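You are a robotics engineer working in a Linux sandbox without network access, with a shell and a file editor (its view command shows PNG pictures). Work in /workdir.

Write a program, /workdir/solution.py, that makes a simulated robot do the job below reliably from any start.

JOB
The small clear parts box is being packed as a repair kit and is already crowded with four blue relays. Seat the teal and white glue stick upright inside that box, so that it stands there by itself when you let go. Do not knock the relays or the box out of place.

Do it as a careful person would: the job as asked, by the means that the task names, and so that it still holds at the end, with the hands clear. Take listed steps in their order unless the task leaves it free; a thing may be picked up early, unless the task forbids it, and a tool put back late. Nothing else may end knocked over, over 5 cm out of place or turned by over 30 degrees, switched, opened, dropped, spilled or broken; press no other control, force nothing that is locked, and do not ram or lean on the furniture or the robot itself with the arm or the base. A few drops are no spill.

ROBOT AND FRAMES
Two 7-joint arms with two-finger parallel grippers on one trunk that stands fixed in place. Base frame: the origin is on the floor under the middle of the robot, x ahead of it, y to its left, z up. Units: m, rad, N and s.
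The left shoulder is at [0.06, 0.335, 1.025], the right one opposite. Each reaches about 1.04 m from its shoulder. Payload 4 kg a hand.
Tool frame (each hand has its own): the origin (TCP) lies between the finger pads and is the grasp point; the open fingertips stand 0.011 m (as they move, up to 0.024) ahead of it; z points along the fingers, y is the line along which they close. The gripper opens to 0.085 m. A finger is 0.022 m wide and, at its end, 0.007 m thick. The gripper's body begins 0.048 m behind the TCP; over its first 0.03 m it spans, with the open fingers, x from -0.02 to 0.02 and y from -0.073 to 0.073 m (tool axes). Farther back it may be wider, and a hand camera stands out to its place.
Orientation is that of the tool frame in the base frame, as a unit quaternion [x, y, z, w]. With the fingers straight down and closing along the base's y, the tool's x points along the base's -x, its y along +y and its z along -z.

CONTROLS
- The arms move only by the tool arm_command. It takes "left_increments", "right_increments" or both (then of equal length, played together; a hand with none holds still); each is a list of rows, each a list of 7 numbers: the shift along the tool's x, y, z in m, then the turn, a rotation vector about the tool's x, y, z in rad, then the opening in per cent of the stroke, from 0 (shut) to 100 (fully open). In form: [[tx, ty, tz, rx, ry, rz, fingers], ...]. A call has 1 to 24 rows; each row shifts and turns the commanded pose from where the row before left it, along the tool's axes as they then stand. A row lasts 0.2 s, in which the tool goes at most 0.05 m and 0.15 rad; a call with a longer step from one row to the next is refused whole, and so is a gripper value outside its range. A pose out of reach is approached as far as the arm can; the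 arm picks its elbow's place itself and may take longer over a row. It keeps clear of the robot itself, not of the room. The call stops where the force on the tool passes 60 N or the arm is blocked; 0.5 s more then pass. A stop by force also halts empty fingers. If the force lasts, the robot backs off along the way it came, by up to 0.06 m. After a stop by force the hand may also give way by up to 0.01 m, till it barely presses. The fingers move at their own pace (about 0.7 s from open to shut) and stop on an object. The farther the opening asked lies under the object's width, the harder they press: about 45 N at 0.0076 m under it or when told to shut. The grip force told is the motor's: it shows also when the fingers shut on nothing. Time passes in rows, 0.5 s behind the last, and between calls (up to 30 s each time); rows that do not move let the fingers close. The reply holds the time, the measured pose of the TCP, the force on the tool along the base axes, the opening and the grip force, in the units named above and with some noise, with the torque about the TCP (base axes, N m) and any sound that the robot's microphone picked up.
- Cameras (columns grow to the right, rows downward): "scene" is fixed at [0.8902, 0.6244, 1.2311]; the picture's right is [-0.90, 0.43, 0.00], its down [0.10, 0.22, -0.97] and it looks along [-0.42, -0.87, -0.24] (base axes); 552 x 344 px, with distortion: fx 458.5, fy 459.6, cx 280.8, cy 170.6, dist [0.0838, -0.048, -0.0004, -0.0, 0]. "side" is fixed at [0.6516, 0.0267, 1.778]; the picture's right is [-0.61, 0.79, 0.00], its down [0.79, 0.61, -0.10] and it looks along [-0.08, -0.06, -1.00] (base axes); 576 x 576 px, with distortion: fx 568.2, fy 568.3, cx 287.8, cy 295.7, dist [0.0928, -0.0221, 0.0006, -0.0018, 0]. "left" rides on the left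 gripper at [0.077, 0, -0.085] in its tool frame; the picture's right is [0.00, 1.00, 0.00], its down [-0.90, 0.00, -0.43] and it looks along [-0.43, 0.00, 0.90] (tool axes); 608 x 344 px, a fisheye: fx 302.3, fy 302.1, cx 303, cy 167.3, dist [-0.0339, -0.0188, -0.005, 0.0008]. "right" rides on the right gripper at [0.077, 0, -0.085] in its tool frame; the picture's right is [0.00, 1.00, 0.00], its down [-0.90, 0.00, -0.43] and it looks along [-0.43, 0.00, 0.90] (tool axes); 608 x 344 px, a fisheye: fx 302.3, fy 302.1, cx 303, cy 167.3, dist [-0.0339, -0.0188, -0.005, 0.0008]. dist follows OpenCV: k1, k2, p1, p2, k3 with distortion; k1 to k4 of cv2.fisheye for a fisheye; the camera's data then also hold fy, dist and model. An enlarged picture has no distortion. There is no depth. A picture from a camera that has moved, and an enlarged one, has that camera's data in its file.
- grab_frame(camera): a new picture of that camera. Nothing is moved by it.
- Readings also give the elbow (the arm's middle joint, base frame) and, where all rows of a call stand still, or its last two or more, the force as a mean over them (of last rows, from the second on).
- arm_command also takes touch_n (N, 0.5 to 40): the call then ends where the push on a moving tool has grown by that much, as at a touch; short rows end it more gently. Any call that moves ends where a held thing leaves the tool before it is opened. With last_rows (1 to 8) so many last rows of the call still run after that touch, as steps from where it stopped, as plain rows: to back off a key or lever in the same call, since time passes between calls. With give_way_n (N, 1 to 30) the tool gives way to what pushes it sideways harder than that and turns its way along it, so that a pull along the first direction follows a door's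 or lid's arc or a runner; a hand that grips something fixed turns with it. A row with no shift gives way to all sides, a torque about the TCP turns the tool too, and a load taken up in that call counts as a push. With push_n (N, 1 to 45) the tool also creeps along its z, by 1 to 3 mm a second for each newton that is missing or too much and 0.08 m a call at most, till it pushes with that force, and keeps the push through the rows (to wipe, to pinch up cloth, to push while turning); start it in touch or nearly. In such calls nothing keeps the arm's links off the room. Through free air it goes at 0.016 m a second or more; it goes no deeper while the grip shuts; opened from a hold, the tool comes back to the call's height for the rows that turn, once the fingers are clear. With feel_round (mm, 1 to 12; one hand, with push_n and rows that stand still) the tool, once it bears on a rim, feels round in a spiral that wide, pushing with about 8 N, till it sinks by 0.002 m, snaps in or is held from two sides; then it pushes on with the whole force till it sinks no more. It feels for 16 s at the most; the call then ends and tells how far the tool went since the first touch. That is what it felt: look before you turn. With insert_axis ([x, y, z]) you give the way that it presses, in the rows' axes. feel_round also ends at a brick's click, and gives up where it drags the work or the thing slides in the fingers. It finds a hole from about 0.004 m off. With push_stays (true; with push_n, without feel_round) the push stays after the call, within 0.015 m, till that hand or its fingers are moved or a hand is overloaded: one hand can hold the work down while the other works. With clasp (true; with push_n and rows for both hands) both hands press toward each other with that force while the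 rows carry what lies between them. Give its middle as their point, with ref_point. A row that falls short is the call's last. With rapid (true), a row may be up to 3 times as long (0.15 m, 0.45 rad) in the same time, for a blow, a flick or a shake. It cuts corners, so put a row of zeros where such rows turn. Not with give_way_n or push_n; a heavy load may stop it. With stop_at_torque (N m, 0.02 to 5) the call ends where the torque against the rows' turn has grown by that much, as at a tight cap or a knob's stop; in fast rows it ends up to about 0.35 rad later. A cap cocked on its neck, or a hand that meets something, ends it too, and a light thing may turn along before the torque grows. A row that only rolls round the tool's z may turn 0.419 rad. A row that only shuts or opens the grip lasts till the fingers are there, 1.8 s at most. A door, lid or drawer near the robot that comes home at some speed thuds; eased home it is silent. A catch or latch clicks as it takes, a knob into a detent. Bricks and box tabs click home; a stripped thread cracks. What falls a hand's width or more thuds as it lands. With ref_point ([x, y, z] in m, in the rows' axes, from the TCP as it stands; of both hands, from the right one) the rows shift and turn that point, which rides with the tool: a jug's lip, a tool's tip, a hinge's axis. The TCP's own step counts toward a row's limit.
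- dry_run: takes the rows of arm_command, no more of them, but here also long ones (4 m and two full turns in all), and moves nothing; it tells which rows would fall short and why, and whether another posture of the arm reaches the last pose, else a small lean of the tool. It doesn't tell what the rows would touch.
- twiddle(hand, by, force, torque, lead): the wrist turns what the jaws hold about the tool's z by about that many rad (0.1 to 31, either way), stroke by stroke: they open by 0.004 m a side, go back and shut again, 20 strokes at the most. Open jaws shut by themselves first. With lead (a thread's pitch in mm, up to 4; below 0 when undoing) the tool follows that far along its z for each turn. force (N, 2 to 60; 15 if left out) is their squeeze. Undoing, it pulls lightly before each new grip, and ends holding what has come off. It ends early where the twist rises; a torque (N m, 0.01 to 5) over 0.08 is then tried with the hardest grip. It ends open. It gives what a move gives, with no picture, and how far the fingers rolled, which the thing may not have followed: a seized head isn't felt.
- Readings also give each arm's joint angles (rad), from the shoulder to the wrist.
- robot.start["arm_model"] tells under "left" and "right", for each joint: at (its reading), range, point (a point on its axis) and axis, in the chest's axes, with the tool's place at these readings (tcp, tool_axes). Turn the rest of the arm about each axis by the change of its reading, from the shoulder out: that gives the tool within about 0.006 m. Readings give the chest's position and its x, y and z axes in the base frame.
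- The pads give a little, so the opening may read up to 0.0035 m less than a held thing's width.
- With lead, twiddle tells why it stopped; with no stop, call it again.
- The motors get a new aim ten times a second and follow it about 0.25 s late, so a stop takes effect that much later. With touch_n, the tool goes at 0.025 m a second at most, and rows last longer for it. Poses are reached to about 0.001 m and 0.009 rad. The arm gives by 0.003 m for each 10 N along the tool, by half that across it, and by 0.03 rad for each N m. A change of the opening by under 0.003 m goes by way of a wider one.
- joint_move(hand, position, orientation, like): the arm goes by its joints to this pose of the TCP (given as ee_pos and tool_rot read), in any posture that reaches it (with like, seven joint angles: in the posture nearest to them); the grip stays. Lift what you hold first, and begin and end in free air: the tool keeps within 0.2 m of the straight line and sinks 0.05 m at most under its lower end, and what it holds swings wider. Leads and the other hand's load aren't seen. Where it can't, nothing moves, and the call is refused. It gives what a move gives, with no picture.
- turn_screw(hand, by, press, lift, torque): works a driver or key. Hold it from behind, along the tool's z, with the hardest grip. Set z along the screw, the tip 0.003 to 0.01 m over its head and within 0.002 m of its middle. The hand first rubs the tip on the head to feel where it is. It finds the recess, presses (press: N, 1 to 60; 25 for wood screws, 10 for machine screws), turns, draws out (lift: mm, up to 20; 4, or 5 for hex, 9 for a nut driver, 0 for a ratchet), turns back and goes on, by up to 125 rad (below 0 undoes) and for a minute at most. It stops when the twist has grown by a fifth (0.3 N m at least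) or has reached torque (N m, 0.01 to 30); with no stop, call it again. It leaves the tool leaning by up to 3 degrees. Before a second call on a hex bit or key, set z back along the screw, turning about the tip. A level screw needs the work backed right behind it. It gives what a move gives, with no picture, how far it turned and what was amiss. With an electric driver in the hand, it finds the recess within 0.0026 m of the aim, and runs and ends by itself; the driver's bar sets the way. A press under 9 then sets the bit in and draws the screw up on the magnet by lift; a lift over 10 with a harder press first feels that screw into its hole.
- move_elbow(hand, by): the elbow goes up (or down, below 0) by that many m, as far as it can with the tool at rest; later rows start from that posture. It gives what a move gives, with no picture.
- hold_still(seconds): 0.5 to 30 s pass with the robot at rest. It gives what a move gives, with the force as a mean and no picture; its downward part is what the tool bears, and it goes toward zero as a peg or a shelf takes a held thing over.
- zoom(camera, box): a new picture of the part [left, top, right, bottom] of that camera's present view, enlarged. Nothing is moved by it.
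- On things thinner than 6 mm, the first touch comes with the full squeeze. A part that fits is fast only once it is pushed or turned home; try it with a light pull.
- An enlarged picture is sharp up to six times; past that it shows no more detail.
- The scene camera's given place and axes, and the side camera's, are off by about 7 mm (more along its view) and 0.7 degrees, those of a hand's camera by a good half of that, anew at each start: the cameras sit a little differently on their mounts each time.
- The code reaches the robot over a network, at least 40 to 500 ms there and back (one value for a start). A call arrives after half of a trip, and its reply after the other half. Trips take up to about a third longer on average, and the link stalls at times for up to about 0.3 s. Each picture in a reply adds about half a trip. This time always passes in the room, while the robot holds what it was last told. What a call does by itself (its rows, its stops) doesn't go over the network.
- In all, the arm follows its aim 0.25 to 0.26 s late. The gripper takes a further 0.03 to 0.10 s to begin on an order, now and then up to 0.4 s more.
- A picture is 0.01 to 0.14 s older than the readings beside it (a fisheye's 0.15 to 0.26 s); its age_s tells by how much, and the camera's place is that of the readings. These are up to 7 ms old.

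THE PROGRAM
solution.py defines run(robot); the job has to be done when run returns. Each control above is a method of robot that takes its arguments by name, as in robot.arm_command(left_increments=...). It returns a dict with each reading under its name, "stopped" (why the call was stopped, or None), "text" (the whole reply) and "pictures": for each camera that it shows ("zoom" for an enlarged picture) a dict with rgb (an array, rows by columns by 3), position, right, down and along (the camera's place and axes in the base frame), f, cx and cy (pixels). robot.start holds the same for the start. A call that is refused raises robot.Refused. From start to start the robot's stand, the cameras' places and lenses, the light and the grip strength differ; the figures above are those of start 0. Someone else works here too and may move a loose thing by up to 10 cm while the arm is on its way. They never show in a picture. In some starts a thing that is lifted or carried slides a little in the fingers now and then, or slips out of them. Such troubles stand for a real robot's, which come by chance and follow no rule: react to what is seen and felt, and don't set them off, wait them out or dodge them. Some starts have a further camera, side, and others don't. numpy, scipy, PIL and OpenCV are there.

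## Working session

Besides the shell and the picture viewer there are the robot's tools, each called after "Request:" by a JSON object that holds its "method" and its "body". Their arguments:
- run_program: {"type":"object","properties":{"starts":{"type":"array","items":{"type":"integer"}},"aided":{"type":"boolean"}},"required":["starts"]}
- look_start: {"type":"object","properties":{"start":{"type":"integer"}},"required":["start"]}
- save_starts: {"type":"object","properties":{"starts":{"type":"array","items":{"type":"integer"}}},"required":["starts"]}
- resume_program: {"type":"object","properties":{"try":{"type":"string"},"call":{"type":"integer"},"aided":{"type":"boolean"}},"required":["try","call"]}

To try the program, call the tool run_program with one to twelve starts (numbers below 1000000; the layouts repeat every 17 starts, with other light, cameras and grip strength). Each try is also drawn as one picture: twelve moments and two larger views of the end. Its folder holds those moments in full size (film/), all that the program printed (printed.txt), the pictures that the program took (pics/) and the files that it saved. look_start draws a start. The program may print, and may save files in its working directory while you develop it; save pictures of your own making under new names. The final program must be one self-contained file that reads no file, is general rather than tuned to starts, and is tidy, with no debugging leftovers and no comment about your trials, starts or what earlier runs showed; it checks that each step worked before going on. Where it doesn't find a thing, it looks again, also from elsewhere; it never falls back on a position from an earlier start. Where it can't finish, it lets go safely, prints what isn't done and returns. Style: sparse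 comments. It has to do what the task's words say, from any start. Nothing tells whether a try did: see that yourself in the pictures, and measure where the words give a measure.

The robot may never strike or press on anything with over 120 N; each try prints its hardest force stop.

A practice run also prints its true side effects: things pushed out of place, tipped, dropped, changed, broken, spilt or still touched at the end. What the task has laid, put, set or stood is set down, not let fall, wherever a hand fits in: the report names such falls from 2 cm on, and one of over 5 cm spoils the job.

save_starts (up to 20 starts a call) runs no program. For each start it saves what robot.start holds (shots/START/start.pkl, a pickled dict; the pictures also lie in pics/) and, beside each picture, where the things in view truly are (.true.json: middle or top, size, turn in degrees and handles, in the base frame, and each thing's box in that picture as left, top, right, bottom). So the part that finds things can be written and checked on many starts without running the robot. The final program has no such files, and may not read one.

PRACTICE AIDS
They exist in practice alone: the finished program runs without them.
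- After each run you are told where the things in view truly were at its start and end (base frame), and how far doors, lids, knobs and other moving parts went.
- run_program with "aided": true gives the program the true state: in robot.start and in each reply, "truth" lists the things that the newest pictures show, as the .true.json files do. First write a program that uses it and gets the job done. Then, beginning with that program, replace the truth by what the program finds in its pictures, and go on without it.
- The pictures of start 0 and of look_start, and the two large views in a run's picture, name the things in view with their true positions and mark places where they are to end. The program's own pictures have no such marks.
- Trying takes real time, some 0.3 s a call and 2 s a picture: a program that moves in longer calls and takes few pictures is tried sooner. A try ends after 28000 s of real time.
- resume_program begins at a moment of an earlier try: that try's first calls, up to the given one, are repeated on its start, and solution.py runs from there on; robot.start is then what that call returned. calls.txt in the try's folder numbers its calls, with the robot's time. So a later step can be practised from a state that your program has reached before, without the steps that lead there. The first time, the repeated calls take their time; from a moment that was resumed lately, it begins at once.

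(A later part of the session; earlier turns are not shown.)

Request:
{"method": "run_program", "body": {"starts": [5,7,8,9,10,11,12,13], "aided": true}}

```text
start 5: the program ran to its end; ended at 154 s after 83 calls; force stops 0; side effects: none; picture: runs/007_start5/film.png
truly, at the start (base frame, m): glue stick middle [0.7, 0.02, 0.908], turned -90.0 degrees; clear parts box middle [0.82, -0.005, 0.885], turned -70.0 degrees; fn key middle [0.75, -0.211, 0.876], slid to -0.0 (shut 0.0, open 0.001); left ctrl key middle [0.757, -0.229, 0.876], slid to -0.0 (shut 0.0, open 0.001); left shift key middle [0.771, -0.215, 0.876], slid to -0.0 (shut 0.0, open 0.001); left alt key middle [0.765, -0.246, 0.876], slid to -0.0 (shut 0.0, open 0.001); caps key middle [0.785, -0.204, 0.876], slid to -0.0 (shut 0.0, open 0.001); menu key middle [0.773, -0.266, 0.876], slid to -0.0 (shut 0.0, open 0.001); z key middle [0.783, -0.244, 0.876], slid to -0.0 (shut 0.0, open 0.001); tab key middle [0.8, -0.195, 0.876], slid to -0.0 (shut 0.0, open 0.001)
truly, at the end (base frame, m): glue stick middle [0.817, -0.005, 0.91], turned -90.0 degrees; clear parts box middle [0.82, -0.005, 0.885], turned -70.0 degrees; fn key middle [0.75, -0.211, 0.876], slid to -0.0 (shut 0.0, open 0.001); left ctrl key middle [0.757, -0.229, 0.876], slid to -0.0 (shut 0.0, open 0.001); left alt key middle [0.765, -0.246, 0.876], slid to -0.0 (shut 0.0, open 0.001); left shift key middle [0.771, -0.215, 0.876], slid to -0.0 (shut 0.0, open 0.001); menu key middle [0.773, -0.266, 0.876], slid to -0.0 (shut 0.0, open 0.001); z key middle [0.783, -0.244, 0.876], slid to -0.0 (shut 0.0, open 0.001); caps key middle [0.785, -0.204, 0.876], slid to -0.0 (shut 0.0, open 0.001); x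 key middle [0.79, -0.261, 0.876], slid to -0.0 (shut 0.0, open 0.001); a key middle [0.795, -0.228, 0.876], slid to -0.0 (shut 0.0, open 0.001); tab key middle [0.8, -0.195, 0.876], slid to -0.0 (shut 0.0, open 0.001); s key middle [0.802, -0.245, 0.876], slid to -0.0 (shut 0.0, open 0.001); c key middle [0.798, -0.278, 0.876], slid to -0.0 (shut 0.0, open 0.001); q key middle [0.809, -0.217, 0.876], slid to -0.0 (shut 0.0, open 0.001); d key middle [0.81, -0.263, 0.876], slid to -0.0 (shut 0.0, open 0.001)
truly, parts that move: fn key slides from 0 (shut) to 1 (open) mm: -0 at the start, -0 to -0 on the way, -0 at the end; left ctrl key slides from 0 (shut) to 1 (open) mm: -0 at the start, -0 to -0 on the way, -0 at the end; left shift key slides from 0 (shut) to 1 (open) mm: -0 at the start, -0 to -0 on the way, -0 at the end; left alt key slides from 0 (shut) to 1 (open) mm: -0 at the start, -0 to -0 on the way, -0 at the end; caps key slides from 0 (shut) to 1 (open) mm: -0 at the start, -0 to -0 on the way, -0 at the end; menu key slides from 0 (shut) to 1 (open) mm: -0 at the start, -0 to -0 on the way, -0 at the end; z key slides from 0 (shut) to 1 (open) mm: -0 at the start, -0 to -0 on the way, -0 at the end; tab key slides from 0 (shut) to 1 (open) mm: -0 at the start, -0 to -0 on the way, -0 at the end

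start 7: the program ran to its end; ended at 111 s after 83 calls; force stops 0; side effects: none; picture: runs/007_start7/film.png
truly, at the start (base frame, m): glue stick middle [0.75, 0.02, 0.908], turned -90.0 degrees; clear parts box middle [0.87, -0.005, 0.885], turned -70.0 degrees
truly, at the end (base frame, m): glue stick middle [0.868, -0.003, 0.91], turned -90.0 degrees; clear parts box middle [0.87, -0.005, 0.885], turned -70.0 degrees; fn key middle [0.8, -0.211, 0.876], slid to -0.0 (shut 0.0, open 0.001); left ctrl key middle [0.807, -0.228, 0.876], slid to -0.0 (shut 0.0, open 0.001); left alt key middle [0.815, -0.246, 0.876], slid to -0.0 (shut 0.0, open 0.001); left shift key middle [0.821, -0.215, 0.876], slid to -0.0 (shut 0.0, open 0.001); menu key middle [0.823, -0.266, 0.876], slid to -0.0 (shut 0.0, open 0.001); z key middle [0.833, -0.243, 0.876], slid to -0.0 (shut 0.0, open 0.001); caps key middle [0.835, -0.204, 0.876], slid to -0.0 (shut 0.0, open 0.001); x key middle [0.84, -0.261, 0.876], slid to -0.0 (shut 0.0, open 0.001); a key middle [0.845, -0.228, 0.876], slid to -0.0 (shut 0.0, open 0.001); tab key middle [0.85, -0.195, 0.876], slid to -0.0 (shut 0.0, open 0.001); s key middle [0.853, -0.245, 0.876], slid to -0.0 (shut 0.0, open 0.001); c key middle [0.848, -0.278, 0.876], slid to -0.0 (shut 0.0, open 0.001); q key middle [0.859, -0.217, 0.876], slid to -0.0 (shut 0.0, open 0.001); d key middle [0.86, -0.263, 0.876], slid to -0.0 (shut 0.0, open 0.001)
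truly, parts that move: fn key slides from 0 (shut) to 1 (open) mm: -0 at the start, -0 to -0 on the way, -0 at the end; left ctrl key slides from 0 (shut) to 1 (open) mm: -0 at the start, -0 to -0 on the way, -0 at the end; left alt key slides from 0 (shut) to 1 (open) mm: -0 at the start, -0 to -0 on the way, -0 at the end; left shift key slides from 0 (shut) to 1 (open) mm: -0 at the start, -0 to -0 on the way, -0 at the end; menu key slides from 0 (shut) to 1 (open) mm: -0 at the start, -0 to -0 on the way, -0 at the end; z key slides from 0 (shut) to 1 (open) mm: -0 at the start, -0 to -0 on the way, -0 at the end; caps key slides from 0 (shut) to 1 (open) mm: -0 at the start, -0 to -0 on the way, -0 at the end; x key slides from 0 (shut) to 1 (open) mm: -0 at the start, -0 to -0 on the way, -0 at the end

start 8: the program ran to its end; ended at 108 s after 75 calls; force stops 0; side effects: none; picture: runs/007_start8/film.png
truly, at the start (base frame, m): glue stick middle [0.7, 0.02, 0.908], turned -90.0 degrees; clear parts box middle [0.82, -0.005, 0.885], turned -70.0 degrees; fn key middle [0.75, -0.211, 0.876], slid to -0.0 (shut 0.0, open 0.001)
truly, at the end (base frame, m): glue stick middle [0.818, -0.004, 0.91], turned -90.0 degrees; clear parts box middle [0.82, -0.005, 0.885], turned -70.0 degrees; fn key middle [0.75, -0.211, 0.876], slid to -0.0 (shut 0.0, open 0.001); left ctrl key middle [0.757, -0.229, 0.876], slid to -0.0 (shut 0.0, open 0.001); left alt key middle [0.765, -0.246, 0.876], slid to -0.0 (shut 0.0, open 0.001); left shift key middle [0.771, -0.215, 0.876], slid to -0.0 (shut 0.0, open 0.001); menu key middle [0.773, -0.266, 0.876], slid to -0.0 (shut 0.0, open 0.001); z key middle [0.783, -0.244, 0.876], slid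 to -0.0 (shut 0.0, open 0.001); caps key middle [0.785, -0.204, 0.876], slid to -0.0 (shut 0.0, open 0.001); x key middle [0.79, -0.261, 0.876], slid to -0.0 (shut 0.0, open 0.001); a key middle [0.795, -0.228, 0.876], slid to -0.0 (shut 0.0, open 0.001); tab key middle [0.8, -0.195, 0.876], slid to -0.0 (shut 0.0, open 0.001); s key middle [0.802, -0.245, 0.876], slid to -0.0 (shut 0.0, open 0.001); c key middle [0.798, -0.278, 0.876], slid to -0.0 (shut 0.0, open 0.001); q key middle [0.809, -0.217, 0.876], slid to -0.0 (shut 0.0, open 0.001); d key middle [0.81, -0.263, 0.876], slid to -0.0 (shut 0.0, open 0.001)
truly, parts that move: fn key slides from 0 (shut) to 1 (open) mm: -0 at the start, -0 to -0 on the way, -0 at the end; left ctrl key slides from 0 (shut) to 1 (open) mm: -0 at the start, -0 to -0 on the way, -0 at the end; left alt key slides from 0 (shut) to 1 (open) mm: -0 at the start, -0 to -0 on the way, -0 at the end; left shift key slides from 0 (shut) to 1 (open) mm: -0 at the start, -0 to -0 on the way, -0 at the end; menu key slides from 0 (shut) to 1 (open) mm: -0 at the start, -0 to -0 on the way, -0 at the end; z key slides from 0 (shut) to 1 (open) mm: -0 at the start, -0 to -0 on the way, -0 at the end; caps key slides from 0 (shut) to 1 (open) mm: -0 at the start, -0 to -0 on the way, -0 at the end; x key slides from 0 (shut) to 1 (open) mm: -0 at the start, -0 to -0 on the way, -0 at the end

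start 9: the program ran to its end; ended at 140 s after 79 calls; force stops 0; side effects: none; picture: runs/007_start9/film.png
truly, at the start (base frame, m): glue stick middle [0.65, 0.02, 0.908], turned -90.0 degrees; clear parts box middle [0.77, -0.005, 0.885], turned -70.0 degrees; fn key middle [0.7, -0.211, 0.876], slid to -0.0 (shut 0.0, open 0.001); left ctrl key middle [0.707, -0.229, 0.876], slid to -0.0 (shut 0.0, open 0.001); left shift key middle [0.721, -0.215, 0.876], slid to -0.0 (shut 0.0, open 0.001); left alt key middle [0.715, -0.246, 0.876], slid to -0.0 (shut 0.0, open 0.001); blue relay middle [0.746, 0.002, 0.869], turned -90.0 degrees; caps key middle [0.735, -0.204, 0.876], slid to -0.0 (shut 0.0, open 0.001); menu key middle [0.723, -0.266, 0.876], slid to -0.0 (shut 0.0, open 0.001); z key middle [0.733, -0.244, 0.876], slid to -0.0 (shut 0.0, open 0.001); a key middle [0.745, -0.228, 0.876], slid to -0.0 (shut 0.0, open 0.001); tab key middle [0.75, -0.195, 0.876], slid to -0.0 (shut 0.0, open 0.001); blue relay middle [0.756, -0.026, 0.869], turned -53.0 degrees; x key middle [0.74, -0.261, 0.876], slid to -0.0 (shut 0.0, open 0.001); blue relay middle [0.783, 0.015, 0.869], turned -16.0 degrees; s key middle [0.752, -0.245, 0.876], slid to -0.0 (shut 0.0, open 0.001)
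truly, at the end (base frame, m): glue stick middle [0.767, -0.004, 0.91], turned -90.0 degrees; clear parts box middle [0.77, -0.005, 0.885], turned -70.0 degrees; fn key middle [0.7, -0.211, 0.876], slid to -0.0 (shut 0.0, open 0.001); left ctrl key middle [0.707, -0.229, 0.876], slid to -0.0 (shut 0.0, open 0.001); left alt key middle [0.715, -0.246, 0.876], slid to -0.0 (shut 0.0, open 0.001); left shift key middle [0.721, -0.215, 0.876], slid to -0.0 (shut 0.0, open 0.001); menu key middle [0.723, -0.266, 0.876], slid to -0.0 (shut 0.0, open 0.001); z key middle [0.733, -0.244, 0.876], slid to -0.0 (shut 0.0, open 0.001); caps key middle [0.735, -0.204, 0.876], slid to -0.0 (shut 0.0, open 0.001); a key middle [0.745, -0.228, 0.876], slid to -0.0 (shut 0.0, open 0.001); x key middle [0.74, -0.261, 0.876], slid to -0.0 (shut 0.0, open 0.001); tab key middle [0.75, -0.195, 0.876], slid to -0.0 (shut 0.0, open 0.001); s key middle [0.752, -0.245, 0.876], slid to -0.0 (shut 0.0, open 0.001); c key middle [0.748, -0.278, 0.876], slid to -0.0 (shut 0.0, open 0.001); q key middle [0.759, -0.217, 0.876], slid to -0.0 (shut 0.0, open 0.001); d key middle [0.76, -0.263, 0.876], slid to -0.0 (shut 0.0, open 0.001)
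truly, parts that move: fn key slides from 0 (shut) to 1 (open) mm: -0 at the start, -0 to -0 on the way, -0 at the end; left ctrl key slides from 0 (shut) to 1 (open) mm: -0 at the start, -0 to -0 on the way, -0 at the end; left shift key slides from 0 (shut) to 1 (open) mm: -0 at the start, -0 to -0 on the way, -0 at the end; left alt key slides from 0 (shut) to 1 (open) mm: -0 at the start, -0 to -0 on the way, -0 at the end; caps key slides from 0 (shut) to 1 (open) mm: -0 at the start, -0 to -0 on the way, -0 at the end; menu key slides from 0 (shut) to 1 (open) mm: -0 at the start, -0 to -0 on the way, -0 at the end; z key slides from 0 (shut) to 1 (open) mm: -0 at the start, -0 to -0 on the way, -0 at the end; a key slides from 0 (shut) to 1 (open) mm: -0 at the start, -0 to -0 on the way, -0 at the end

start 10: the program ran to its end; ended at 122 s after 75 calls; force stops 0; side effects: none; picture: runs/007_start10/film.png
truly, at the start (base frame, m): glue stick middle [0.75, 0.02, 0.908], turned -90.0 degrees; clear parts box middle [0.87, -0.005, 0.885], turned -70.0 degrees
truly, at the end (base frame, m): glue stick middle [0.868, -0.004, 0.91], turned -90.0 degrees; clear parts box middle [0.87, -0.005, 0.885], turned -70.0 degrees; fn key middle [0.8, -0.211, 0.876], slid to -0.0 (shut 0.0, open 0.001); left ctrl key middle [0.807, -0.228, 0.876], slid to -0.0 (shut 0.0, open 0.001); left alt key middle [0.815, -0.246, 0.876], slid to -0.0 (shut 0.0, open 0.001); left shift key middle [0.821, -0.215, 0.876], slid to -0.0 (shut 0.0, open 0.001); menu key middle [0.823, -0.266, 0.876], slid to -0.0 (shut 0.0, open 0.001); z key middle [0.833, -0.243, 0.876], slid to -0.0 (shut 0.0, open 0.001); caps key middle [0.835, -0.204, 0.876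], slid to -0.0 (shut 0.0, open 0.001); x key middle [0.84, -0.261, 0.876], slid to -0.0 (shut 0.0, open 0.001); a key middle [0.845, -0.228, 0.876], slid to -0.0 (shut 0.0, open 0.001); tab key middle [0.85, -0.195, 0.876], slid to -0.0 (shut 0.0, open 0.001); s key middle [0.853, -0.245, 0.876], slid to -0.0 (shut 0.0, open 0.001); c key middle [0.848, -0.278, 0.876], slid to -0.0 (shut 0.0, open 0.001); q key middle [0.859, -0.217, 0.876], slid to -0.0 (shut 0.0, open 0.001); d key middle [0.86, -0.263, 0.876], slid to -0.0 (shut 0.0, open 0.001)
truly, parts that move: fn key slides from 0 (shut) to 1 (open) mm: -0 at the start, -0 to -0 on the way, -0 at the end; left ctrl key slides from 0 (shut) to 1 (open) mm: -0 at the start, -0 to -0 on the way, -0 at the end; left alt key slides from 0 (shut) to 1 (open) mm: -0 at the start, -0 to -0 on the way, -0 at the end; left shift key slides from 0 (shut) to 1 (open) mm: -0 at the start, -0 to -0 on the way, -0 at the end; menu key slides from 0 (shut) to 1 (open) mm: -0 at the start, -0 to -0 on the way, -0 at the end; z key slides from 0 (shut) to 1 (open) mm: -0 at the start, -0 to -0 on the way, -0 at the end; caps key slides from 0 (shut) to 1 (open) mm: -0 at the start, -0 to -0 on the way, -0 at the end; x key slides from 0 (shut) to 1 (open) mm: -0 at the start, -0 to -0 on the way, -0 at the end

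start 11: the program ran to its end; ended at 108 s after 83 calls; force stops 0; side effects: none; picture: runs/007_start11/film.png
truly, at the start (base frame, m): glue stick middle [0.7, 0.02, 0.908], turned -90.0 degrees; clear parts box middle [0.82, -0.005, 0.885], turned -70.0 degrees; fn key middle [0.75, -0.211, 0.876], slid to -0.0 (shut 0.0, open 0.001); left ctrl key middle [0.757, -0.229, 0.876], slid to -0.0 (shut 0.0, open 0.001); left alt key middle [0.765, -0.246, 0.876], slid to -0.0 (shut 0.0, open 0.001)
truly, at the end (base frame, m): glue stick middle [0.817, -0.005, 0.91], turned -90.0 degrees; clear parts box middle [0.819, -0.005, 0.885], turned -70.0 degrees; fn key middle [0.75, -0.211, 0.876], slid to -0.0 (shut 0.0, open 0.001); left ctrl key middle [0.757, -0.229, 0.876], slid to -0.0 (shut 0.0, open 0.001); left alt key middle [0.765, -0.246, 0.876], slid to -0.0 (shut 0.0, open 0.001); left shift key middle [0.771, -0.215, 0.876], slid to -0.0 (shut 0.0, open 0.001); menu key middle [0.773, -0.266, 0.876], slid to -0.0 (shut 0.0, open 0.001); z key middle [0.783, -0.244, 0.876], slid to -0.0 (shut 0.0, open 0.001); caps key middle [0.785, -0.204, 0.876], slid to -0.0 (shut 0.0, open 0.001); x key middle [0.79, -0.261, 0.876], slid to -0.0 (shut 0.0, open 0.001); a key middle [0.795, -0.228, 0.876], slid to -0.0 (shut 0.0, open 0.001); tab key middle [0.8, -0.195, 0.876], slid to -0.0 (shut 0.0, open 0.001); s key middle [0.802, -0.245, 0.876], slid to -0.0 (shut 0.0, open 0.001); c key middle [0.798, -0.278, 0.876], slid to -0.0 (shut 0.0, open 0.001); q key middle [0.809, -0.217, 0.876], slid to -0.0 (shut 0.0, open 0.001); d key middle [0.81, -0.263, 0.876], slid to -0.0 (shut 0.0, open 0.001)
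truly, parts that move: fn key slides from 0 (shut) to 1 (open) mm: -0 at the start, -0 to -0 on the way, -0 at the end; left ctrl key slides from 0 (shut) to 1 (open) mm: -0 at the start, -0 to -0 on the way, -0 at the end; left alt key slides from 0 (shut) to 1 (open) mm: -0 at the start, -0 to -0 on the way, -0 at the end; left shift key slides from 0 (shut) to 1 (open) mm: -0 at the start, -0 to -0 on the way, -0 at the end; menu key slides from 0 (shut) to 1 (open) mm: -0 at the start, -0 to -0 on the way, -0 at the end; z key slides from 0 (shut) to 1 (open) mm: -0 at the start, -0 to -0 on the way, -0 at the end; caps key slides from 0 (shut) to 1 (open) mm: -0 at the start, -0 to -0 on the way, -0 at the end; x key slides from 0 (shut) to 1 (open) mm: -0 at the start, -0 to -0 on the way, -0 at the end

start 12: the program ran to its end; ended at 130 s after 79 calls; force stops 0; side effects: none; picture: runs/007_start12/film.png
truly, at the start (base frame, m): glue stick middle [0.7, 0.02, 0.908], turned -90.0 degrees; clear parts box middle [0.82, -0.005, 0.885], turned -70.0 degrees
truly, at the end (base frame, m): glue stick middle [0.818, -0.003, 0.91], turned -90.0 degrees; clear parts box middle [0.82, -0.005, 0.885], turned -70.0 degrees; fn key middle [0.75, -0.211, 0.876], slid to -0.0 (shut 0.0, open 0.001); left ctrl key middle [0.757, -0.228, 0.876], slid to -0.0 (shut 0.0, open 0.001); left alt key middle [0.765, -0.246, 0.876], slid to -0.0 (shut 0.0, open 0.001); left shift key middle [0.771, -0.215, 0.876], slid to -0.0 (shut 0.0, open 0.001); menu key middle [0.773, -0.266, 0.876], slid to -0.0 (shut 0.0, open 0.001); z key middle [0.783, -0.243, 0.876], slid to -0.0 (shut 0.0, open 0.001); caps key middle [0.785, -0.204, 0.876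], slid to -0.0 (shut 0.0, open 0.001); x key middle [0.79, -0.261, 0.876], slid to -0.0 (shut 0.0, open 0.001); a key middle [0.795, -0.228, 0.876], slid to -0.0 (shut 0.0, open 0.001); tab key middle [0.8, -0.195, 0.876], slid to -0.0 (shut 0.0, open 0.001); s key middle [0.803, -0.245, 0.876], slid to -0.0 (shut 0.0, open 0.001); c key middle [0.798, -0.278, 0.876], slid to -0.0 (shut 0.0, open 0.001); q key middle [0.809, -0.217, 0.876], slid to -0.0 (shut 0.0, open 0.001); d key middle [0.81, -0.263, 0.876], slid to -0.0 (shut 0.0, open 0.001)
truly, parts that move: fn key slides from 0 (shut) to 1 (open) mm: -0 at the start, -0 to -0 on the way, -0 at the end; left ctrl key slides from 0 (shut) to 1 (open) mm: -0 at the start, -0 to -0 on the way, -0 at the end; left alt key slides from 0 (shut) to 1 (open) mm: -0 at the start, -0 to -0 on the way, -0 at the end; left shift key slides from 0 (shut) to 1 (open) mm: -0 at the start, -0 to -0 on the way, -0 at the end; menu key slides from 0 (shut) to 1 (open) mm: -0 at the start, -0 to -0 on the way, -0 at the end; z key slides from 0 (shut) to 1 (open) mm: -0 at the start, -0 to -0 on the way, -0 at the end; caps key slides from 0 (shut) to 1 (open) mm: -0 at the start, -0 to -0 on the way, -0 at the end; x key slides from 0 (shut) to 1 (open) mm: -0 at the start, -0 to -0 on the way, -0 at the end

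start 13: the program ran to its end; ended at 115 s after 79 calls; force stops 0; side effects: none; picture: runs/007_start13/film.png
truly, at the start (base frame, m): glue stick middle [0.7, 0.02, 0.908], turned -90.0 degrees; clear parts box middle [0.82, -0.005, 0.885], turned -70.0 degrees; fn key middle [0.75, -0.211, 0.876], slid to -0.0 (shut 0.0, open 0.001); left ctrl key middle [0.757, -0.229, 0.876], slid to -0.0 (shut 0.0, open 0.001); left alt key middle [0.765, -0.246, 0.876], slid to -0.0 (shut 0.0, open 0.001); left shift key middle [0.771, -0.215, 0.876], slid to -0.0 (shut 0.0, open 0.001); menu key middle [0.773, -0.266, 0.876], slid to -0.0 (shut 0.0, open 0.001); z key middle [0.783, -0.244, 0.876], slid to -0.0 (shut 0.0, open 0.001); caps key middle [0.785, -0.204, 0.876], slid to -0.0 (shut 0.0, open 0.001)
truly, at the end (base frame, m): glue stick middle [0.819, -0.005, 0.91], turned -90.0 degrees; clear parts box middle [0.819, -0.005, 0.885], turned -70.0 degrees; fn key middle [0.75, -0.211, 0.876], slid to -0.0 (shut 0.0, open 0.001); left ctrl key middle [0.757, -0.229, 0.876], slid to -0.0 (shut 0.0, open 0.001); left alt key middle [0.765, -0.246, 0.876], slid to -0.0 (shut 0.0, open 0.001); left shift key middle [0.771, -0.215, 0.876], slid to -0.0 (shut 0.0, open 0.001); menu key middle [0.773, -0.266, 0.876], slid to -0.0 (shut 0.0, open 0.001); z key middle [0.783, -0.244, 0.876], slid to -0.0 (shut 0.0, open 0.001); caps key middle [0.785, -0.204, 0.876], slid to -0.0 (shut 0.0, open 0.001); x key middle [0.79, -0.261, 0.876], slid to -0.0 (shut 0.0, open 0.001); a key middle [0.795, -0.228, 0.876], slid to -0.0 (shut 0.0, open 0.001); tab key middle [0.8, -0.195, 0.876], slid to -0.0 (shut 0.0, open 0.001); s key middle [0.802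, -0.245, 0.876], slid to -0.0 (shut 0.0, open 0.001); c key middle [0.798, -0.278, 0.876], slid to -0.0 (shut 0.0, open 0.001); q key middle [0.809, -0.217, 0.876], slid to -0.0 (shut 0.0, open 0.001); d key middle [0.81, -0.263, 0.876], slid to -0.0 (shut 0.0, open 0.001)
truly, parts that move: fn key slides from 0 (shut) to 1 (open) mm: -0 at the start, -0 to -0 on the way, -0 at the end; left ctrl key slides from 0 (shut) to 1 (open) mm: -0 at the start, -0 to -0 on the way, -0 at the end; left alt key slides from 0 (shut) to 1 (open) mm: -0 at the start, -0 to -0 on the way, -0 at the end; left shift key slides from 0 (shut) to 1 (open) mm: -0 at the start, -0 to -0 on the way, -0 at the end; menu key slides from 0 (shut) to 1 (open) mm: -0 at the start, -0 to -0 on the way, -0 at the end; z key slides from 0 (shut) to 1 (open) mm: -0 at the start, -0 to -0 on the way, -0 at the end; caps key slides from 0 (shut) to 1 (open) mm: -0 at the start, -0 to -0 on the way, -0 at the end; x key slides from 0 (shut) to 1 (open) mm: -0 at the start, -0 to -0 on the way, -0 at the end
```

```bash
cd /workdir; for s in 5 7 8 9 10 11 12 13; do echo "== $s"; grep -E "^(SURVEY|STICK|HELD|ERR|END|cpu|SPOT)" runs/007_start$s/dev.txt | cut -c1-220; done
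```

```text
== 5
SPOT [array([ 0.82113876, -0.00626756,  0.88165882]), array([ 0.82923977, -0.00119793,  0.87684062]), array([0.81638714, 0.00143122, 0.8964977 ]), array([0.95229844, 0.39434457, 0.83511876]), array([0.8123958 , 0.0247647
SURVEY 0.0001754693516502169 [ 0.81727123 -0.00463564  0.8629822 ] 0.0149015366822331
SPOT [array([0.70031484, 0.02171518, 0.94226236])]
STICK [0.69870088 0.01943173 0.9570977 ] [-1.34736208e-02 -4.57443977e-04  9.99909122e-01]
ERR [-0.2 -0.2 -0.7]
ERR [ 0.7 -0.8 -0.5]
HELD foot-gap [ 1.3 -1.4 70.7] x [-0.4 -0.6  0.9  0.8  0.2 -0.8  0.4 -0.2 -0.1 -0.3] [[219, 206], 119, [[70, 82, 26, 0], [111, 120, 90, 133]], [0, 0]]
ERR [0.7 0.7 0.2]
HELD foot-gap [ 0.7  1.2 20. ] x [ 0.1  0.1  0.3  0.1  0.3 -0.6  0.4 -0.1 -0.2 -0.2] [[217, 128], 79, [[102, 60, 6, 10], [85, 66, 72, 70]], [0, 0]]
ERR [0.9 1.5 0.6]
HELD foot-gap [ 0.3  1.1 18.9] x [ 0.4 -0.1 -0.8 -0.6  0.6 -1.  -0.1 -0.2 -0.1 -0.2] [[215, 125], 79, [[121, 63, 6, 9], [86, 65, 67, 70]], [0, 0]]
ERR [0.7 0.9 0.4]
HELD foot-gap [ 0.8 -0.2 19.8] x [ 0.  -0.2  0.7  0.4  0.6 -0.6  0.3 -0.2 -0.2 -0.2] [[220, 126], 80, [[111, 72, 10, 0], [83, 64, 71, 76]], [0, 0]]
HELD foot-gap [-0.9 -0.8  0.4] x [-0.2  0.1 -0.2  0.2  0.4 -0.6  0.3 -0.2 -0.1  0.1] [[211, 136], 88, [[90, 60, 8, 0], [93, 37, 84, 123]], [82, 20]]
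END [-0.2 -0.9  0.4] 0.017933256726032385
cpu 7
== 7
SPOT [array([ 0.86959946, -0.00586761,  0.87221742]), array([ 0.86922314, -0.00917479,  0.86085035]), array([ 0.86191335, -0.01108775,  0.88757998])] [array([0.75163866, 0.02099509, 0.93452534])]
SURVEY 8.734857660385023e-05 [ 0.8674683  -0.0035672   0.86151134] 0.014871879210142814
SPOT [array([0.75048576, 0.01904344, 0.93795517])]
STICK [0.75024976 0.02055181 0.95664825] [0.00935859 0.01504781 0.99984298]
ERR [-0.3 -0.6 -0.5]
ERR [ 0.6 -0.9 -1.1]
HELD foot-gap [ 0.3 -0.9 69.1] x [-1.2  0.2 -0.   0.8 -0.1 -0.1  0.6 -0.4  0.4  0.3] [[223, 186], 118, [[196, 120, 65, 11], [113, 123, 91, 140]], [0, 0]]
ERR [-0.1 -1.9 -1.1]
HELD foot-gap [-0.2 -1.5 18.4] x [ 0.2  0.1 -0.1 -0.2 -0.  -0.3  0.5 -0.3  0.2  0.1] [[232, 118], 77, [[127, 58, 10, 0], [87, 57, 76, 89]], [0, 0]]
ERR [ 0.  -2.4 -1.4]
HELD foot-gap [-0.2 -1.4 18.4] x [ 0.   0.  -0.  -0.1 -0.  -0.3  0.5 -0.3  0.2  0.2] [[231, 118], 78, [[126, 58, 11, 0], [86, 56, 72, 91]], [0, 0]]
ERR [ 0.2 -1.4 -0.6]
HELD foot-gap [-0.1 -0.  19.7] x [ 0.  -0.2  0.  -0.  -0.3 -0.1  0.5 -0.3  0.2  0.1] [[236, 117], 77, [[126, 55, 10, 0], [87, 55, 71, 78]], [0, 0]]
HELD foot-gap [0.5 0.4 0.3] x [-0.2  0.2 -0.1  0.1 -0.  -0.1  0.6 -0.4  0.3  0.3] [[224, 127], 79, [[140, 53, 8, 0], [100, 26, 82, 86]], [67, 0]]
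END [ 0.6 -0.3  0.4] 0.015752531231089512
cpu 7
== 8
SPOT [array([ 0.81617691, -0.00719017,  0.8799544 ]), array([ 0.82277485, -0.00755923,  0.87216806]), array([ 0.81445394, -0.00763655,  0.88197526]), array([0.81827385, 0.00326839, 0.86411306])] [array([0.69767722, 0.018
SURVEY 0.0001656140327736239 [ 0.81796149 -0.00430307  0.86296658] 0.014999163191855569
SPOT [array([0.69902402, 0.02088666, 0.93901638])]
STICK [0.6993207  0.01981896 0.95801034] [-1.13707530e-02 -5.76181115e-04  9.99935185e-01]
ERR [ 0.2 -0.7 -0.7]
ERR [ 1.1 -1.2  0.1]
HELD foot-gap [ 1.4 -1.5 70.8] x [-0.1 -0.3  0.4  0.5  0.3 -0.2 -0.4 -0.2  0.  -0.1] [[161, 106], 60, [[113, 92, 16, 0], [113, 121, 100, 135]], [0, 0]]
ERR [-0.5 -0.3 -0.4]
HELD foot-gap [-0.5  0.1 18.4] x [ 0.4  0.  -0.4 -0.3  0.5 -0.2 -0.5 -0.2 -0.2 -0.2] [[158, 130], 80, [[141, 70, 8, 0], [87, 63, 71, 78]], [0, 0]]
HELD foot-gap [0.1 0.2 0.7] x [-0.   0.2  0.4  0.2  0.5  0.  -0.4 -0.  -0.3 -0.1] [[157, 148], 89, [[155, 69, 19, 0], [95, 35, 83, 87]], [69, 0]]
END [0.3 0.2 0.5] 0.005827971352595606
cpu 6
== 9
SPOT [array([ 0.76723403, -0.00649753,  0.8801847 ]), array([ 0.76036917, -0.013363  ,  0.90372325])] [array([0.64892287, 0.0194663 , 0.94263757])]
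SURVEY 0.00010086359706516768 [ 0.7669836  -0.00421979  0.86271204] 0.014924059978863674
SPOT [array([0.64650422, 0.01776027, 0.93995577])]
STICK [0.64897359 0.02004929 0.95754814] [-8.38931966e-04  1.03044683e-02  9.99946556e-01]
ERR [-0.4  0.6  0.4]
ERR [-0.7 -0.1 -0.9]
HELD foot-gap [-0.2 -0.6 69.3] x [-0.2 -0.   0.4  0.4  0.3 -0.6  0.7 -0.3  0.1  0.1] [[214, 198], 107, [[204, 146, 56, 24], [67, 122, 76, 127]], [14, 0]]
ERR [1.7 0.9 0.2]
HELD foot-gap [ 2.6  0.4 19.5] x [ 0.3 -0.2 -0.1 -0.2  0.2 -0.5  0.3 -0.2  0.1  0. ] [[145, 100], 73, [[129, 65, 11, 4], [41, 69, 67, 65]], [0, 0]]
ERR [ 1.1  0.4 -0.2]
HELD foot-gap [ 0.4  0.  19.1] x [-0.2  0.2  0.3 -0.1  0.4 -0.8  0.2 -0.3  0.2  0.1] [[217, 99], 71, [[99, 65, 11, 4], [46, 62, 56, 72]], [0, 0]]
HELD foot-gap [-0.6  0.1  0.5] x [-0.1 -0.1  0.   0.2  0.3 -1.   0.1 -0.5  0.2  0.3] [[213, 110], 65, [[107, 59, 13, 0], [50, 33, 72, 115]], [28, 11]]
END [-0.5 -0.5  0.5] 0.013683569563720296
cpu 7
== 10
SPOT [array([ 0.86489844, -0.00756863,  0.87994467]), array([ 0.86753994, -0.00746135,  0.86970784]), array([ 0.85153647, -0.01836256,  0.90661889]), array([ 0.86080038, -0.01050215,  0.89170223]), array([ 0.85153647, -0
SURVEY 0.00018000124336338093 [ 0.86781191 -0.00345477  0.86204039] 0.014896717256654056
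SPOT [array([0.74719457, 0.01670018, 0.94714023]), array([ 0.78003955, -0.66068717,  0.85831837])]
STICK [0.75012676 0.02035442 0.9569    ] [-0.00215171  0.00874145  0.99995948]
ERR [ 0.2 -0.2 -0.5]
ERR [ 0.4 -1.1  0.7]
HELD foot-gap [ 0.3 -1.  70.8] x [-0.3  0.1 -0.2  0.2 -0.3 -0.1 -0.3 -0.3  0.2  0.2] [[150, 182], 118, [[106, 83, 11, 0], [110, 119, 108, 129]], [0, 0]]
ERR [ 0.8 -1.3  0.7]
HELD foot-gap [ 0.5 -0.7 19.7] x [ 0.   0.2  0.2 -0.2 -0.3 -0.2 -0.2 -0.1  0.   0.2] [[156, 117], 78, [[134, 64, 13, 0], [85, 66, 62, 73]], [0, 0]]
HELD foot-gap [ 0.2 -0.1  0.4] x [-0.2 -0.2  0.1  0.  -0.2 -0.1 -0.1 -0.3  0.1  0.4] [[162, 128], 93, [[148, 61, 14, 0], [91, 30, 78, 85]], [26, 0]]
END [ 0.3 -0.7  0. ] 0.0077392975238678744
cpu 5
== 11
SPOT [array([ 0.8155793 , -0.00383292,  0.87518644]), array([ 0.82165273, -0.00302219,  0.86810227]), array([8.21563622e-01, 2.98939483e-04, 8.71411946e-01]), array([8.21563622e-01, 2.98939483e-04, 8.71411946e-01]), arra
SURVEY 0.0003407331898996316 [ 0.81761506 -0.00383395  0.86287495] 0.01496064681545798
SPOT [array([0.69665292, 0.02119697, 0.93970939])]
STICK [0.69921498 0.01989017 0.95687585] [-0.00755866  0.00162127  0.99997012]
ERR [ 0.9 -0.1  0.6]
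ERR [0.2 0.7 0.5]
HELD foot-gap [ 0.4  0.8 71.1] x [-0.3  0.   0.9  0.8  0.3  0.2  0.8 -0.2 -0.  -0.1] [[156, 182], 115, [[107, 88, 26, 0], [109, 119, 86, 131]], [0, 0]]
ERR [ 1.2  1.6 -0.1]
HELD foot-gap [ 0.8  1.2 18.6] x [ 0.2 -0.2  0.1 -0.4  0.8  0.2  0.4 -0.3  0.1 -0. ] [[162, 118], 76, [[139, 70, 13, 0], [87, 66, 60, 67]], [0, 0]]
ERR [0.7 2.  0.7]
HELD foot-gap [-0.1  1.2 19.5] x [ 0.1  0.1 -0.   0.1  0.6  0.3  0.5 -0.2 -0.1 -0.1] [[155, 118], 77, [[136, 68, 11, 0], [82, 64, 52, 69]], [0, 0]]
ERR [2.  2.  0.3]
HELD foot-gap [ 0.8  0.5 19. ] x [-0.5 -0.   0.1  0.   0.6  0.3  0.4 -0.3  0.1 -0. ] [[158, 120], 75, [[140, 70, 20, 0], [77, 66, 50, 71]], [1, 0]]
HELD foot-gap [-1.5 -0.7  0.5] x [ 0.2 -0.   0.1 -0.2  0.9  0.3  0.6 -0.2  0.   0.2] [[154, 134], 84, [[155, 67, 12, 0], [89, 29, 67, 122]], [40, 0]]
END [-1.2 -1.6 -0.2] 0.007058956929227993
cpu 7
== 12
SPOT [array([ 0.81963098, -0.01251946,  0.88071693]), array([ 0.81641843, -0.01523706,  0.88375868]), array([ 0.8176003 , -0.01560735,  0.88586901]), array([ 0.81691751, -0.01743479,  0.88969616]), array([ 0.81915777, -0
SURVEY 9.945137540070897e-05 [ 0.81798656 -0.00410002  0.86240065] 0.014884965645074574
SPOT [array([0.70117359, 0.01656808, 0.9436693 ])]
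STICK [0.70012816 0.01990649 0.95713176] [-0.00206995  0.01114075  0.9999358 ]
ERR [ 1.1  0.2 -0.7]
ERR [ 0.6 -0.   0.1]
HELD foot-gap [ 0.2 -0.8 71. ] x [-0.1 -0.7  0.6  0.2  0.2 -0.4  0.2 -0.2  0.1  0.1] [[215, 188], 111, [[204, 163, 47, 0], [83, 116, 55, 128]], [0, 0]]
ERR [-0.6 -0.1 -0.5]
HELD foot-gap [-1.2  0.  18.2] x [-0.2  0.1 -0.4 -0.1  0.2 -0.4  0.1 -0.1 -0.   0. ] [[215, 120], 75, [[128, 66, 6, 0], [63, 54, 43, 99]], [17, 0]]
ERR [-0.   0.  -0.5]
HELD foot-gap [ 0.2  0.2 19.1] x [ 0.2  0.   0.3  0.   0.6 -0.2  0.1 -0.2  0.1  0.1] [[216, 119], 76, [[129, 66, 8, 0], [74, 59, 45, 71]], [19, 0]]
HELD foot-gap [-0.1  0.9  0.3] x [ 0.   0.1 -0.  -0.2  0.4 -0.2  0.  -0.1  0.1  0.3] [[227, 134], 52, [[147, 63, 5, 0], [87, 21, 63, 83]], [61, 0]]
END [0.2 0.4 0.3] 0.011617989518680066
cpu 7
== 13
SPOT [array([ 0.81913317, -0.00312013,  0.87104601]), array([0.82524072, 0.00306294, 0.86169001])] [array([0.6992421 , 0.02249081, 0.9371637 ])]
SURVEY 0.0005914197636719573 [ 0.81795419 -0.00389749  0.86248806] 0.014892781549756314
SPOT [array([0.69886496, 0.02206774, 0.93866139])]
STICK [0.69967585 0.02009178 0.95650835] [-0.01657491  0.00322908  0.99985741]
ERR [0.5 1.8 0.3]
ERR [-0.5  0.3 -0.1]
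HELD foot-gap [-0.5 -0.8 70. ] x [-1.  -0.1  0.2  1.3  0.1 -0.4 -0.2 -0.4  0.6  0.5] [[148, 197], 110, [[106, 79, 16, 0], [103, 114, 92, 132]], [0, 0]]
ERR [ 0.1 -0.6  0.1]
HELD foot-gap [ 0.1 -1.5 18.9] x [ 0.4 -0.1 -0.1 -0.3  0.3 -0.4 -0.3 -0.3  0.5  0.3] [[147, 117], 73, [[132, 62, 7, 0], [82, 53, 63, 84]], [9, 0]]
ERR [ 0.2 -0.3 -0.3]
HELD foot-gap [ 0.7 -0.3 18.8] x [ 0.1  0.1  0.1  0.2  0.3 -0.4 -0.1 -0.4  0.4  0.2] [[148, 119], 74, [[133, 66, 7, 0], [78, 56, 62, 75]], [0, 0]]
HELD foot-gap [ 1.2 -0.5  0.4] x [ 0.2  0.1 -0.  -0.1  0.4 -0.3 -0.1 -0.3  0.4  0.3] [[145, 137], 85, [[146, 59, 7, 0], [88, 29, 85, 86]], [58, 0]]
END [ 1.2 -1.4  0.2] 0.01590881149232601
cpu 7
```

```bash
cd /workdir && cat runs/007_start11/dev.txt | cut -c1-230
```

```text
  1 t=6.0 joint_move right [0.5999, -0.22, 1.1421] w=0.085 j=[-0.518, 0.049, -0.651, 1.979, -0.738, 0.18, 0.848]  
  3 t=13.1 joint_move left [0.5998, 0.2202, 1.1424] w=0.0853 j=[-0.489, 0.049, -0.616, 1.976, -0.747, 0.192, 0.859]  
  5 grab_frame scene [('glue ', [0.7, 0.02, 0.908], 0), ('clear', [0.82, -0.005, 0.885], 0)]
  6 grab_frame side [('glue ', [0.7, 0.02, 0.908], 0), ('clear', [0.82, -0.005, 0.885], 0)]
  7 grab_frame right [('glue ', [0.7, 0.02, 0.908], 0), ('clear', [0.82, -0.005, 0.885], 0)]
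  8 grab_frame left [('glue ', [0.7, 0.02, 0.908], 0), ('clear', [0.82, -0.005, 0.885], 0)]
SPOT [array([ 0.8155793 , -0.00383292,  0.87518644]), array([ 0.82165273, -0.00302219,  0.86810227]), array([8.21563622e-01, 2.98939483e-04, 8.71411946e-01]), array([8.21563622e-01, 2.98939483e-04, 8.71411946e-01]), array([ 0.8143
  9 t=16.7 arm_command right [0.6645, -0.0706, 1.0751] w=0.085 j=[-0.202, 0.497, -0.829, 1.951, -0.661, -0.459, 0.883]  
  11 zoom right [('glue ', [0.7, 0.02, 0.908], 0), ('clear', [0.82, -0.005, 0.885], 0)]
  12 t=20.1 arm_command right [0.7307, -0.0223, 1.0301] w=0.085 j=[0.049, 0.634, -0.414, 1.47, -0.379, 0.26, 1.26]  
  14 zoom right [('glue ', [0.7, 0.02, 0.908], 0), ('clear', [0.82, -0.005, 0.885], 0)]
  15 t=24.6 arm_command right [0.7506, -0.0586, 1.0309] w=0.085 j=[0.881, 0.653, 0.728, 1.527, -0.932, 0.272, 0.052]  
  17 zoom right [('glue ', [0.7, 0.02, 0.908], 0), ('clear', [0.82, -0.005, 0.885], 0)]
  18 t=27.9 arm_command right [0.7793, -0.0192, 1.0362] w=0.085 j=[0.618, 0.667, 0.379, 1.358, -0.761, 0.312, 0.614]  
  20 zoom right [('glue ', [0.7, 0.02, 0.908], 0), ('clear', [0.82, -0.005, 0.885], 0)]
  21 t=32.1 arm_command right [0.6004, -0.2194, 1.1426] w=0.085 j=[0.199, 0.021, 0.091, 1.997, -0.895, 0.206, 0.984]  
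  23 t=35.5 arm_command left [0.6661, 0.0628, 1.0759] w=0.0853 j=[-0.188, 0.51, -0.836, 1.937, -0.677, -0.466, 0.906]  
  25 zoom left [('glue ', [0.7, 0.02, 0.908], 0), ('clear', [0.82, -0.005, 0.885], 0)]
  26 t=38.9 arm_command left [0.7324, 0.014, 1.0312] w=0.0853 j=[0.073, 0.637, -0.391, 1.457, -0.41, 0.262, 1.288]  
  28 zoom left [('glue ', [0.7, 0.02, 0.908], 0), ('clear', [0.82, -0.005, 0.885], 0)]
  29 t=43.4 arm_command left [0.7517, 0.0525, 1.0303] w=0.0853 j=[0.899, 0.667, 0.756, 1.511, -0.949, 0.295, 0.058]  
  31 zoom left [('glue ', [0.7, 0.02, 0.908], 0), ('clear', [0.82, -0.005, 0.885], 0)]
  32 t=46.6 arm_command left [0.7806, 0.0126, 1.0365] w=0.0853 j=[0.634, 0.677, 0.401, 1.342, -0.794, 0.332, 0.641]  
  34 zoom left [('glue ', [0.7, 0.02, 0.908], 0), ('clear', [0.82, -0.005, 0.885], 0)]
  35 t=50.6 arm_command left [0.7577, 0.1696, 1.0137] w=0.0853 j=[-0.349, 0.948, -0.457, 1.052, -0.766, 1.066, 1.707]  
  37 zoom left [('glue ', [0.7, 0.02, 0.908], 0), ('clear', [0.82, -0.005, 0.885], 0)]
SURVEY 0.0003407331898996316 [ 0.81761506 -0.00383395  0.86287495] 0.01496064681545798
  38 grab_frame scene [('glue ', [0.7, 0.02, 0.908], 0), ('clear', [0.82, -0.005, 0.885], 0)]
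  39 grab_frame side [('glue ', [0.7, 0.02, 0.908], 0), ('clear', [0.82, -0.005, 0.885], 0)]
  40 grab_frame right [('glue ', [0.7, 0.02, 0.908], 0), ('clear', [0.82, -0.005, 0.885], 0)]
  41 grab_frame left [('glue ', [0.7, 0.02, 0.908], 0), ('clear', [0.82, -0.005, 0.885], 0)]
SPOT [array([0.69665292, 0.02119697, 0.93970939])]
  42 t=57.9 arm_command right [0.602, 0.0147, 1.0138] w=0.085 j=[1.623, 0.815, 1.23, 1.874, -0.918, 0.068, 0.052]  
  44 zoom right [('glue ', [0.7, 0.02, 0.908], 0), ('clear', [0.82, -0.005, 0.885], 0)]
  45 zoom left [('glue ', [0.7, 0.02, 0.908], 0), ('clear', [0.82, -0.005, 0.885], 0)]
STICK [0.69921498 0.01989017 0.95687585] [-0.00755866  0.00162127  0.99997012]
  46 t=61.4 arm_command right [0.6482, 0.0156, 0.9684] w=0.085 j=[1.391, 0.834, 0.965, 1.805, -0.895, -0.082, 0.061]  
  48 t=64.7 arm_command right [0.6996, 0.0203, 0.9379] w=0.085 j=[1.229, 0.911, 0.85, 1.674, -0.864, -0.101, 0.044]  
  50 t=67.5 arm_command right [0.6994, 0.0203, 0.9384] w=0.0245 j=[1.229, 0.909, 0.846, 1.676, -0.862, -0.103, 0.044]  
  52 t=70.4 arm_command right [0.7002, 0.0203, 1.012] w=0.0245 j=[1.333, 0.869, 1.084, 1.618, -0.855, 0.122, 0.037]  
ERR [ 0.9 -0.1  0.6]
  54 t=74.3 arm_command right [0.8178, -0.0031, 1.0108] w=0.0245 j=[1.025, 0.974, 0.988, 1.286, -0.89, 0.237, 0.098]  
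ERR [0.2 0.7 0.5]
  56 zoom right [('glue ', [0.818, -0.003, 0.981], 0), ('clear', [0.82, -0.005, 0.885], 0)]
  57 zoom left [('glue ', [0.818, -0.003, 0.981], 0), ('clear', [0.82, -0.005, 0.885], 0)]
HELD foot-gap [ 0.4  0.8 71.1] x [-0.3  0.   0.9  0.8  0.3  0.2  0.8 -0.2 -0.  -0.1] [[156, 182], 115, [[107, 88, 26, 0], [109, 119, 86, 131]], [0, 0]]
  58 t=79.7 arm_command right [0.8189, -0.0027, 0.9585] w=0.0245 j=[0.983, 1.012, 0.871, 1.321, -0.908, 0.119, 0.131]  
ERR [ 1.2  1.6 -0.1]
  60 zoom right [('glue ', [0.819, -0.003, 0.929], 1), ('clear', [0.82, -0.005, 0.885], 0)]
  61 zoom left [('glue ', [0.819, -0.003, 0.929], 1), ('clear', [0.82, -0.005, 0.885], 0)]
HELD foot-gap [ 0.8  1.2 18.6] x [ 0.2 -0.2  0.1 -0.4  0.8  0.2  0.4 -0.3  0.1 -0. ] [[162, 118], 76, [[139, 70, 13, 0], [87, 66, 60, 67]], [0, 0]]
  62 t=82.6 arm_command right [0.8177, -0.0027, 0.9599] w=0.0245 j=[0.984, 1.009, 0.873, 1.323, -0.906, 0.12, 0.129]  
ERR [0.7 2.  0.7]
  64 zoom right [('glue ', [0.818, -0.003, 0.93], 0), ('clear', [0.82, -0.005, 0.885], 0)]
  65 zoom left [('glue ', [0.818, -0.003, 0.93], 0), ('clear', [0.82, -0.005, 0.885], 0)]
HELD foot-gap [-0.1  1.2 19.5] x [ 0.1  0.1 -0.   0.1  0.6  0.3  0.5 -0.2 -0.1 -0.1] [[155, 118], 77, [[136, 68, 11, 0], [82, 64, 52, 69]], [0, 0]]
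  66 t=85.3 arm_command right [0.8187, -0.003, 0.9597] w=0.0245 j=[0.981, 1.009, 0.867, 1.323, -0.906, 0.117, 0.133]  
ERR [2.  2.  0.3]
  68 zoom right [('glue ', [0.819, -0.003, 0.929], 0), ('clear', [0.82, -0.005, 0.885], 0)]
  69 zoom left [('glue ', [0.819, -0.003, 0.929], 0), ('clear', [0.82, -0.005, 0.885], 0)]
HELD foot-gap [ 0.8  0.5 19. ] x [-0.5 -0.   0.1  0.   0.6  0.3  0.4 -0.3  0.1 -0. ] [[158, 120], 75, [[140, 70, 20, 0], [77, 66, 50, 71]], [1, 0]]
  70 t=90.5 arm_command right [0.8179, -0.0049, 0.9403] w=0.0245 j=[0.96, 1.018, 0.812, 1.34, -0.902, 0.061, 0.145] stopped in row 13 (right hand): the force on the tool changed by as much as was asked; the commanded pose now lies
  72 zoom right [('glue ', [0.817, -0.005, 0.91], 1), ('clear', [0.819, -0.005, 0.885], 0)]
  73 zoom left [('glue ', [0.817, -0.005, 0.91], 1), ('clear', [0.819, -0.005, 0.885], 0)]
HELD foot-gap [-1.5 -0.7  0.5] x [ 0.2 -0.   0.1 -0.2  0.9  0.3  0.6 -0.2  0.   0.2] [[154, 134], 84, [[155, 67, 12, 0], [89, 29, 67, 122]], [40, 0]]
  74 t=93.4 arm_command right [0.8168, -0.0045, 0.9403] w=0.0431 j=[0.96, 1.016, 0.808, 1.344, -0.902, 0.059, 0.147]  
  76 t=97.5 arm_command right [0.7391, -0.0098, 0.9844] w=0.0431 j=[1.127, 0.843, 0.862, 1.593, -0.867, 0.005, 0.155]  
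  78 zoom right [('glue ', [0.817, -0.005, 0.91], 0), ('clear', [0.819, -0.005, 0.885], 0)]
  79 zoom left [('glue ', [0.817, -0.005, 0.91], 0), ('clear', [0.819, -0.005, 0.885], 0)]
END [-1.2 -1.6 -0.2] 0.007058956929227993
  80 t=102.9 arm_command right [0.5996, -0.2206, 1.1424] w=0.0431 j=[-0.565, 0.051, -0.698, 1.981, -0.752, 0.175, 0.866]  
  82 t=107.0 arm_command left [0.5995, 0.2181, 1.1419] w=0.0853 j=[-0.309, 0.038, -0.436, 1.988, -0.826, 0.187, 0.92]  
cpu 7
```

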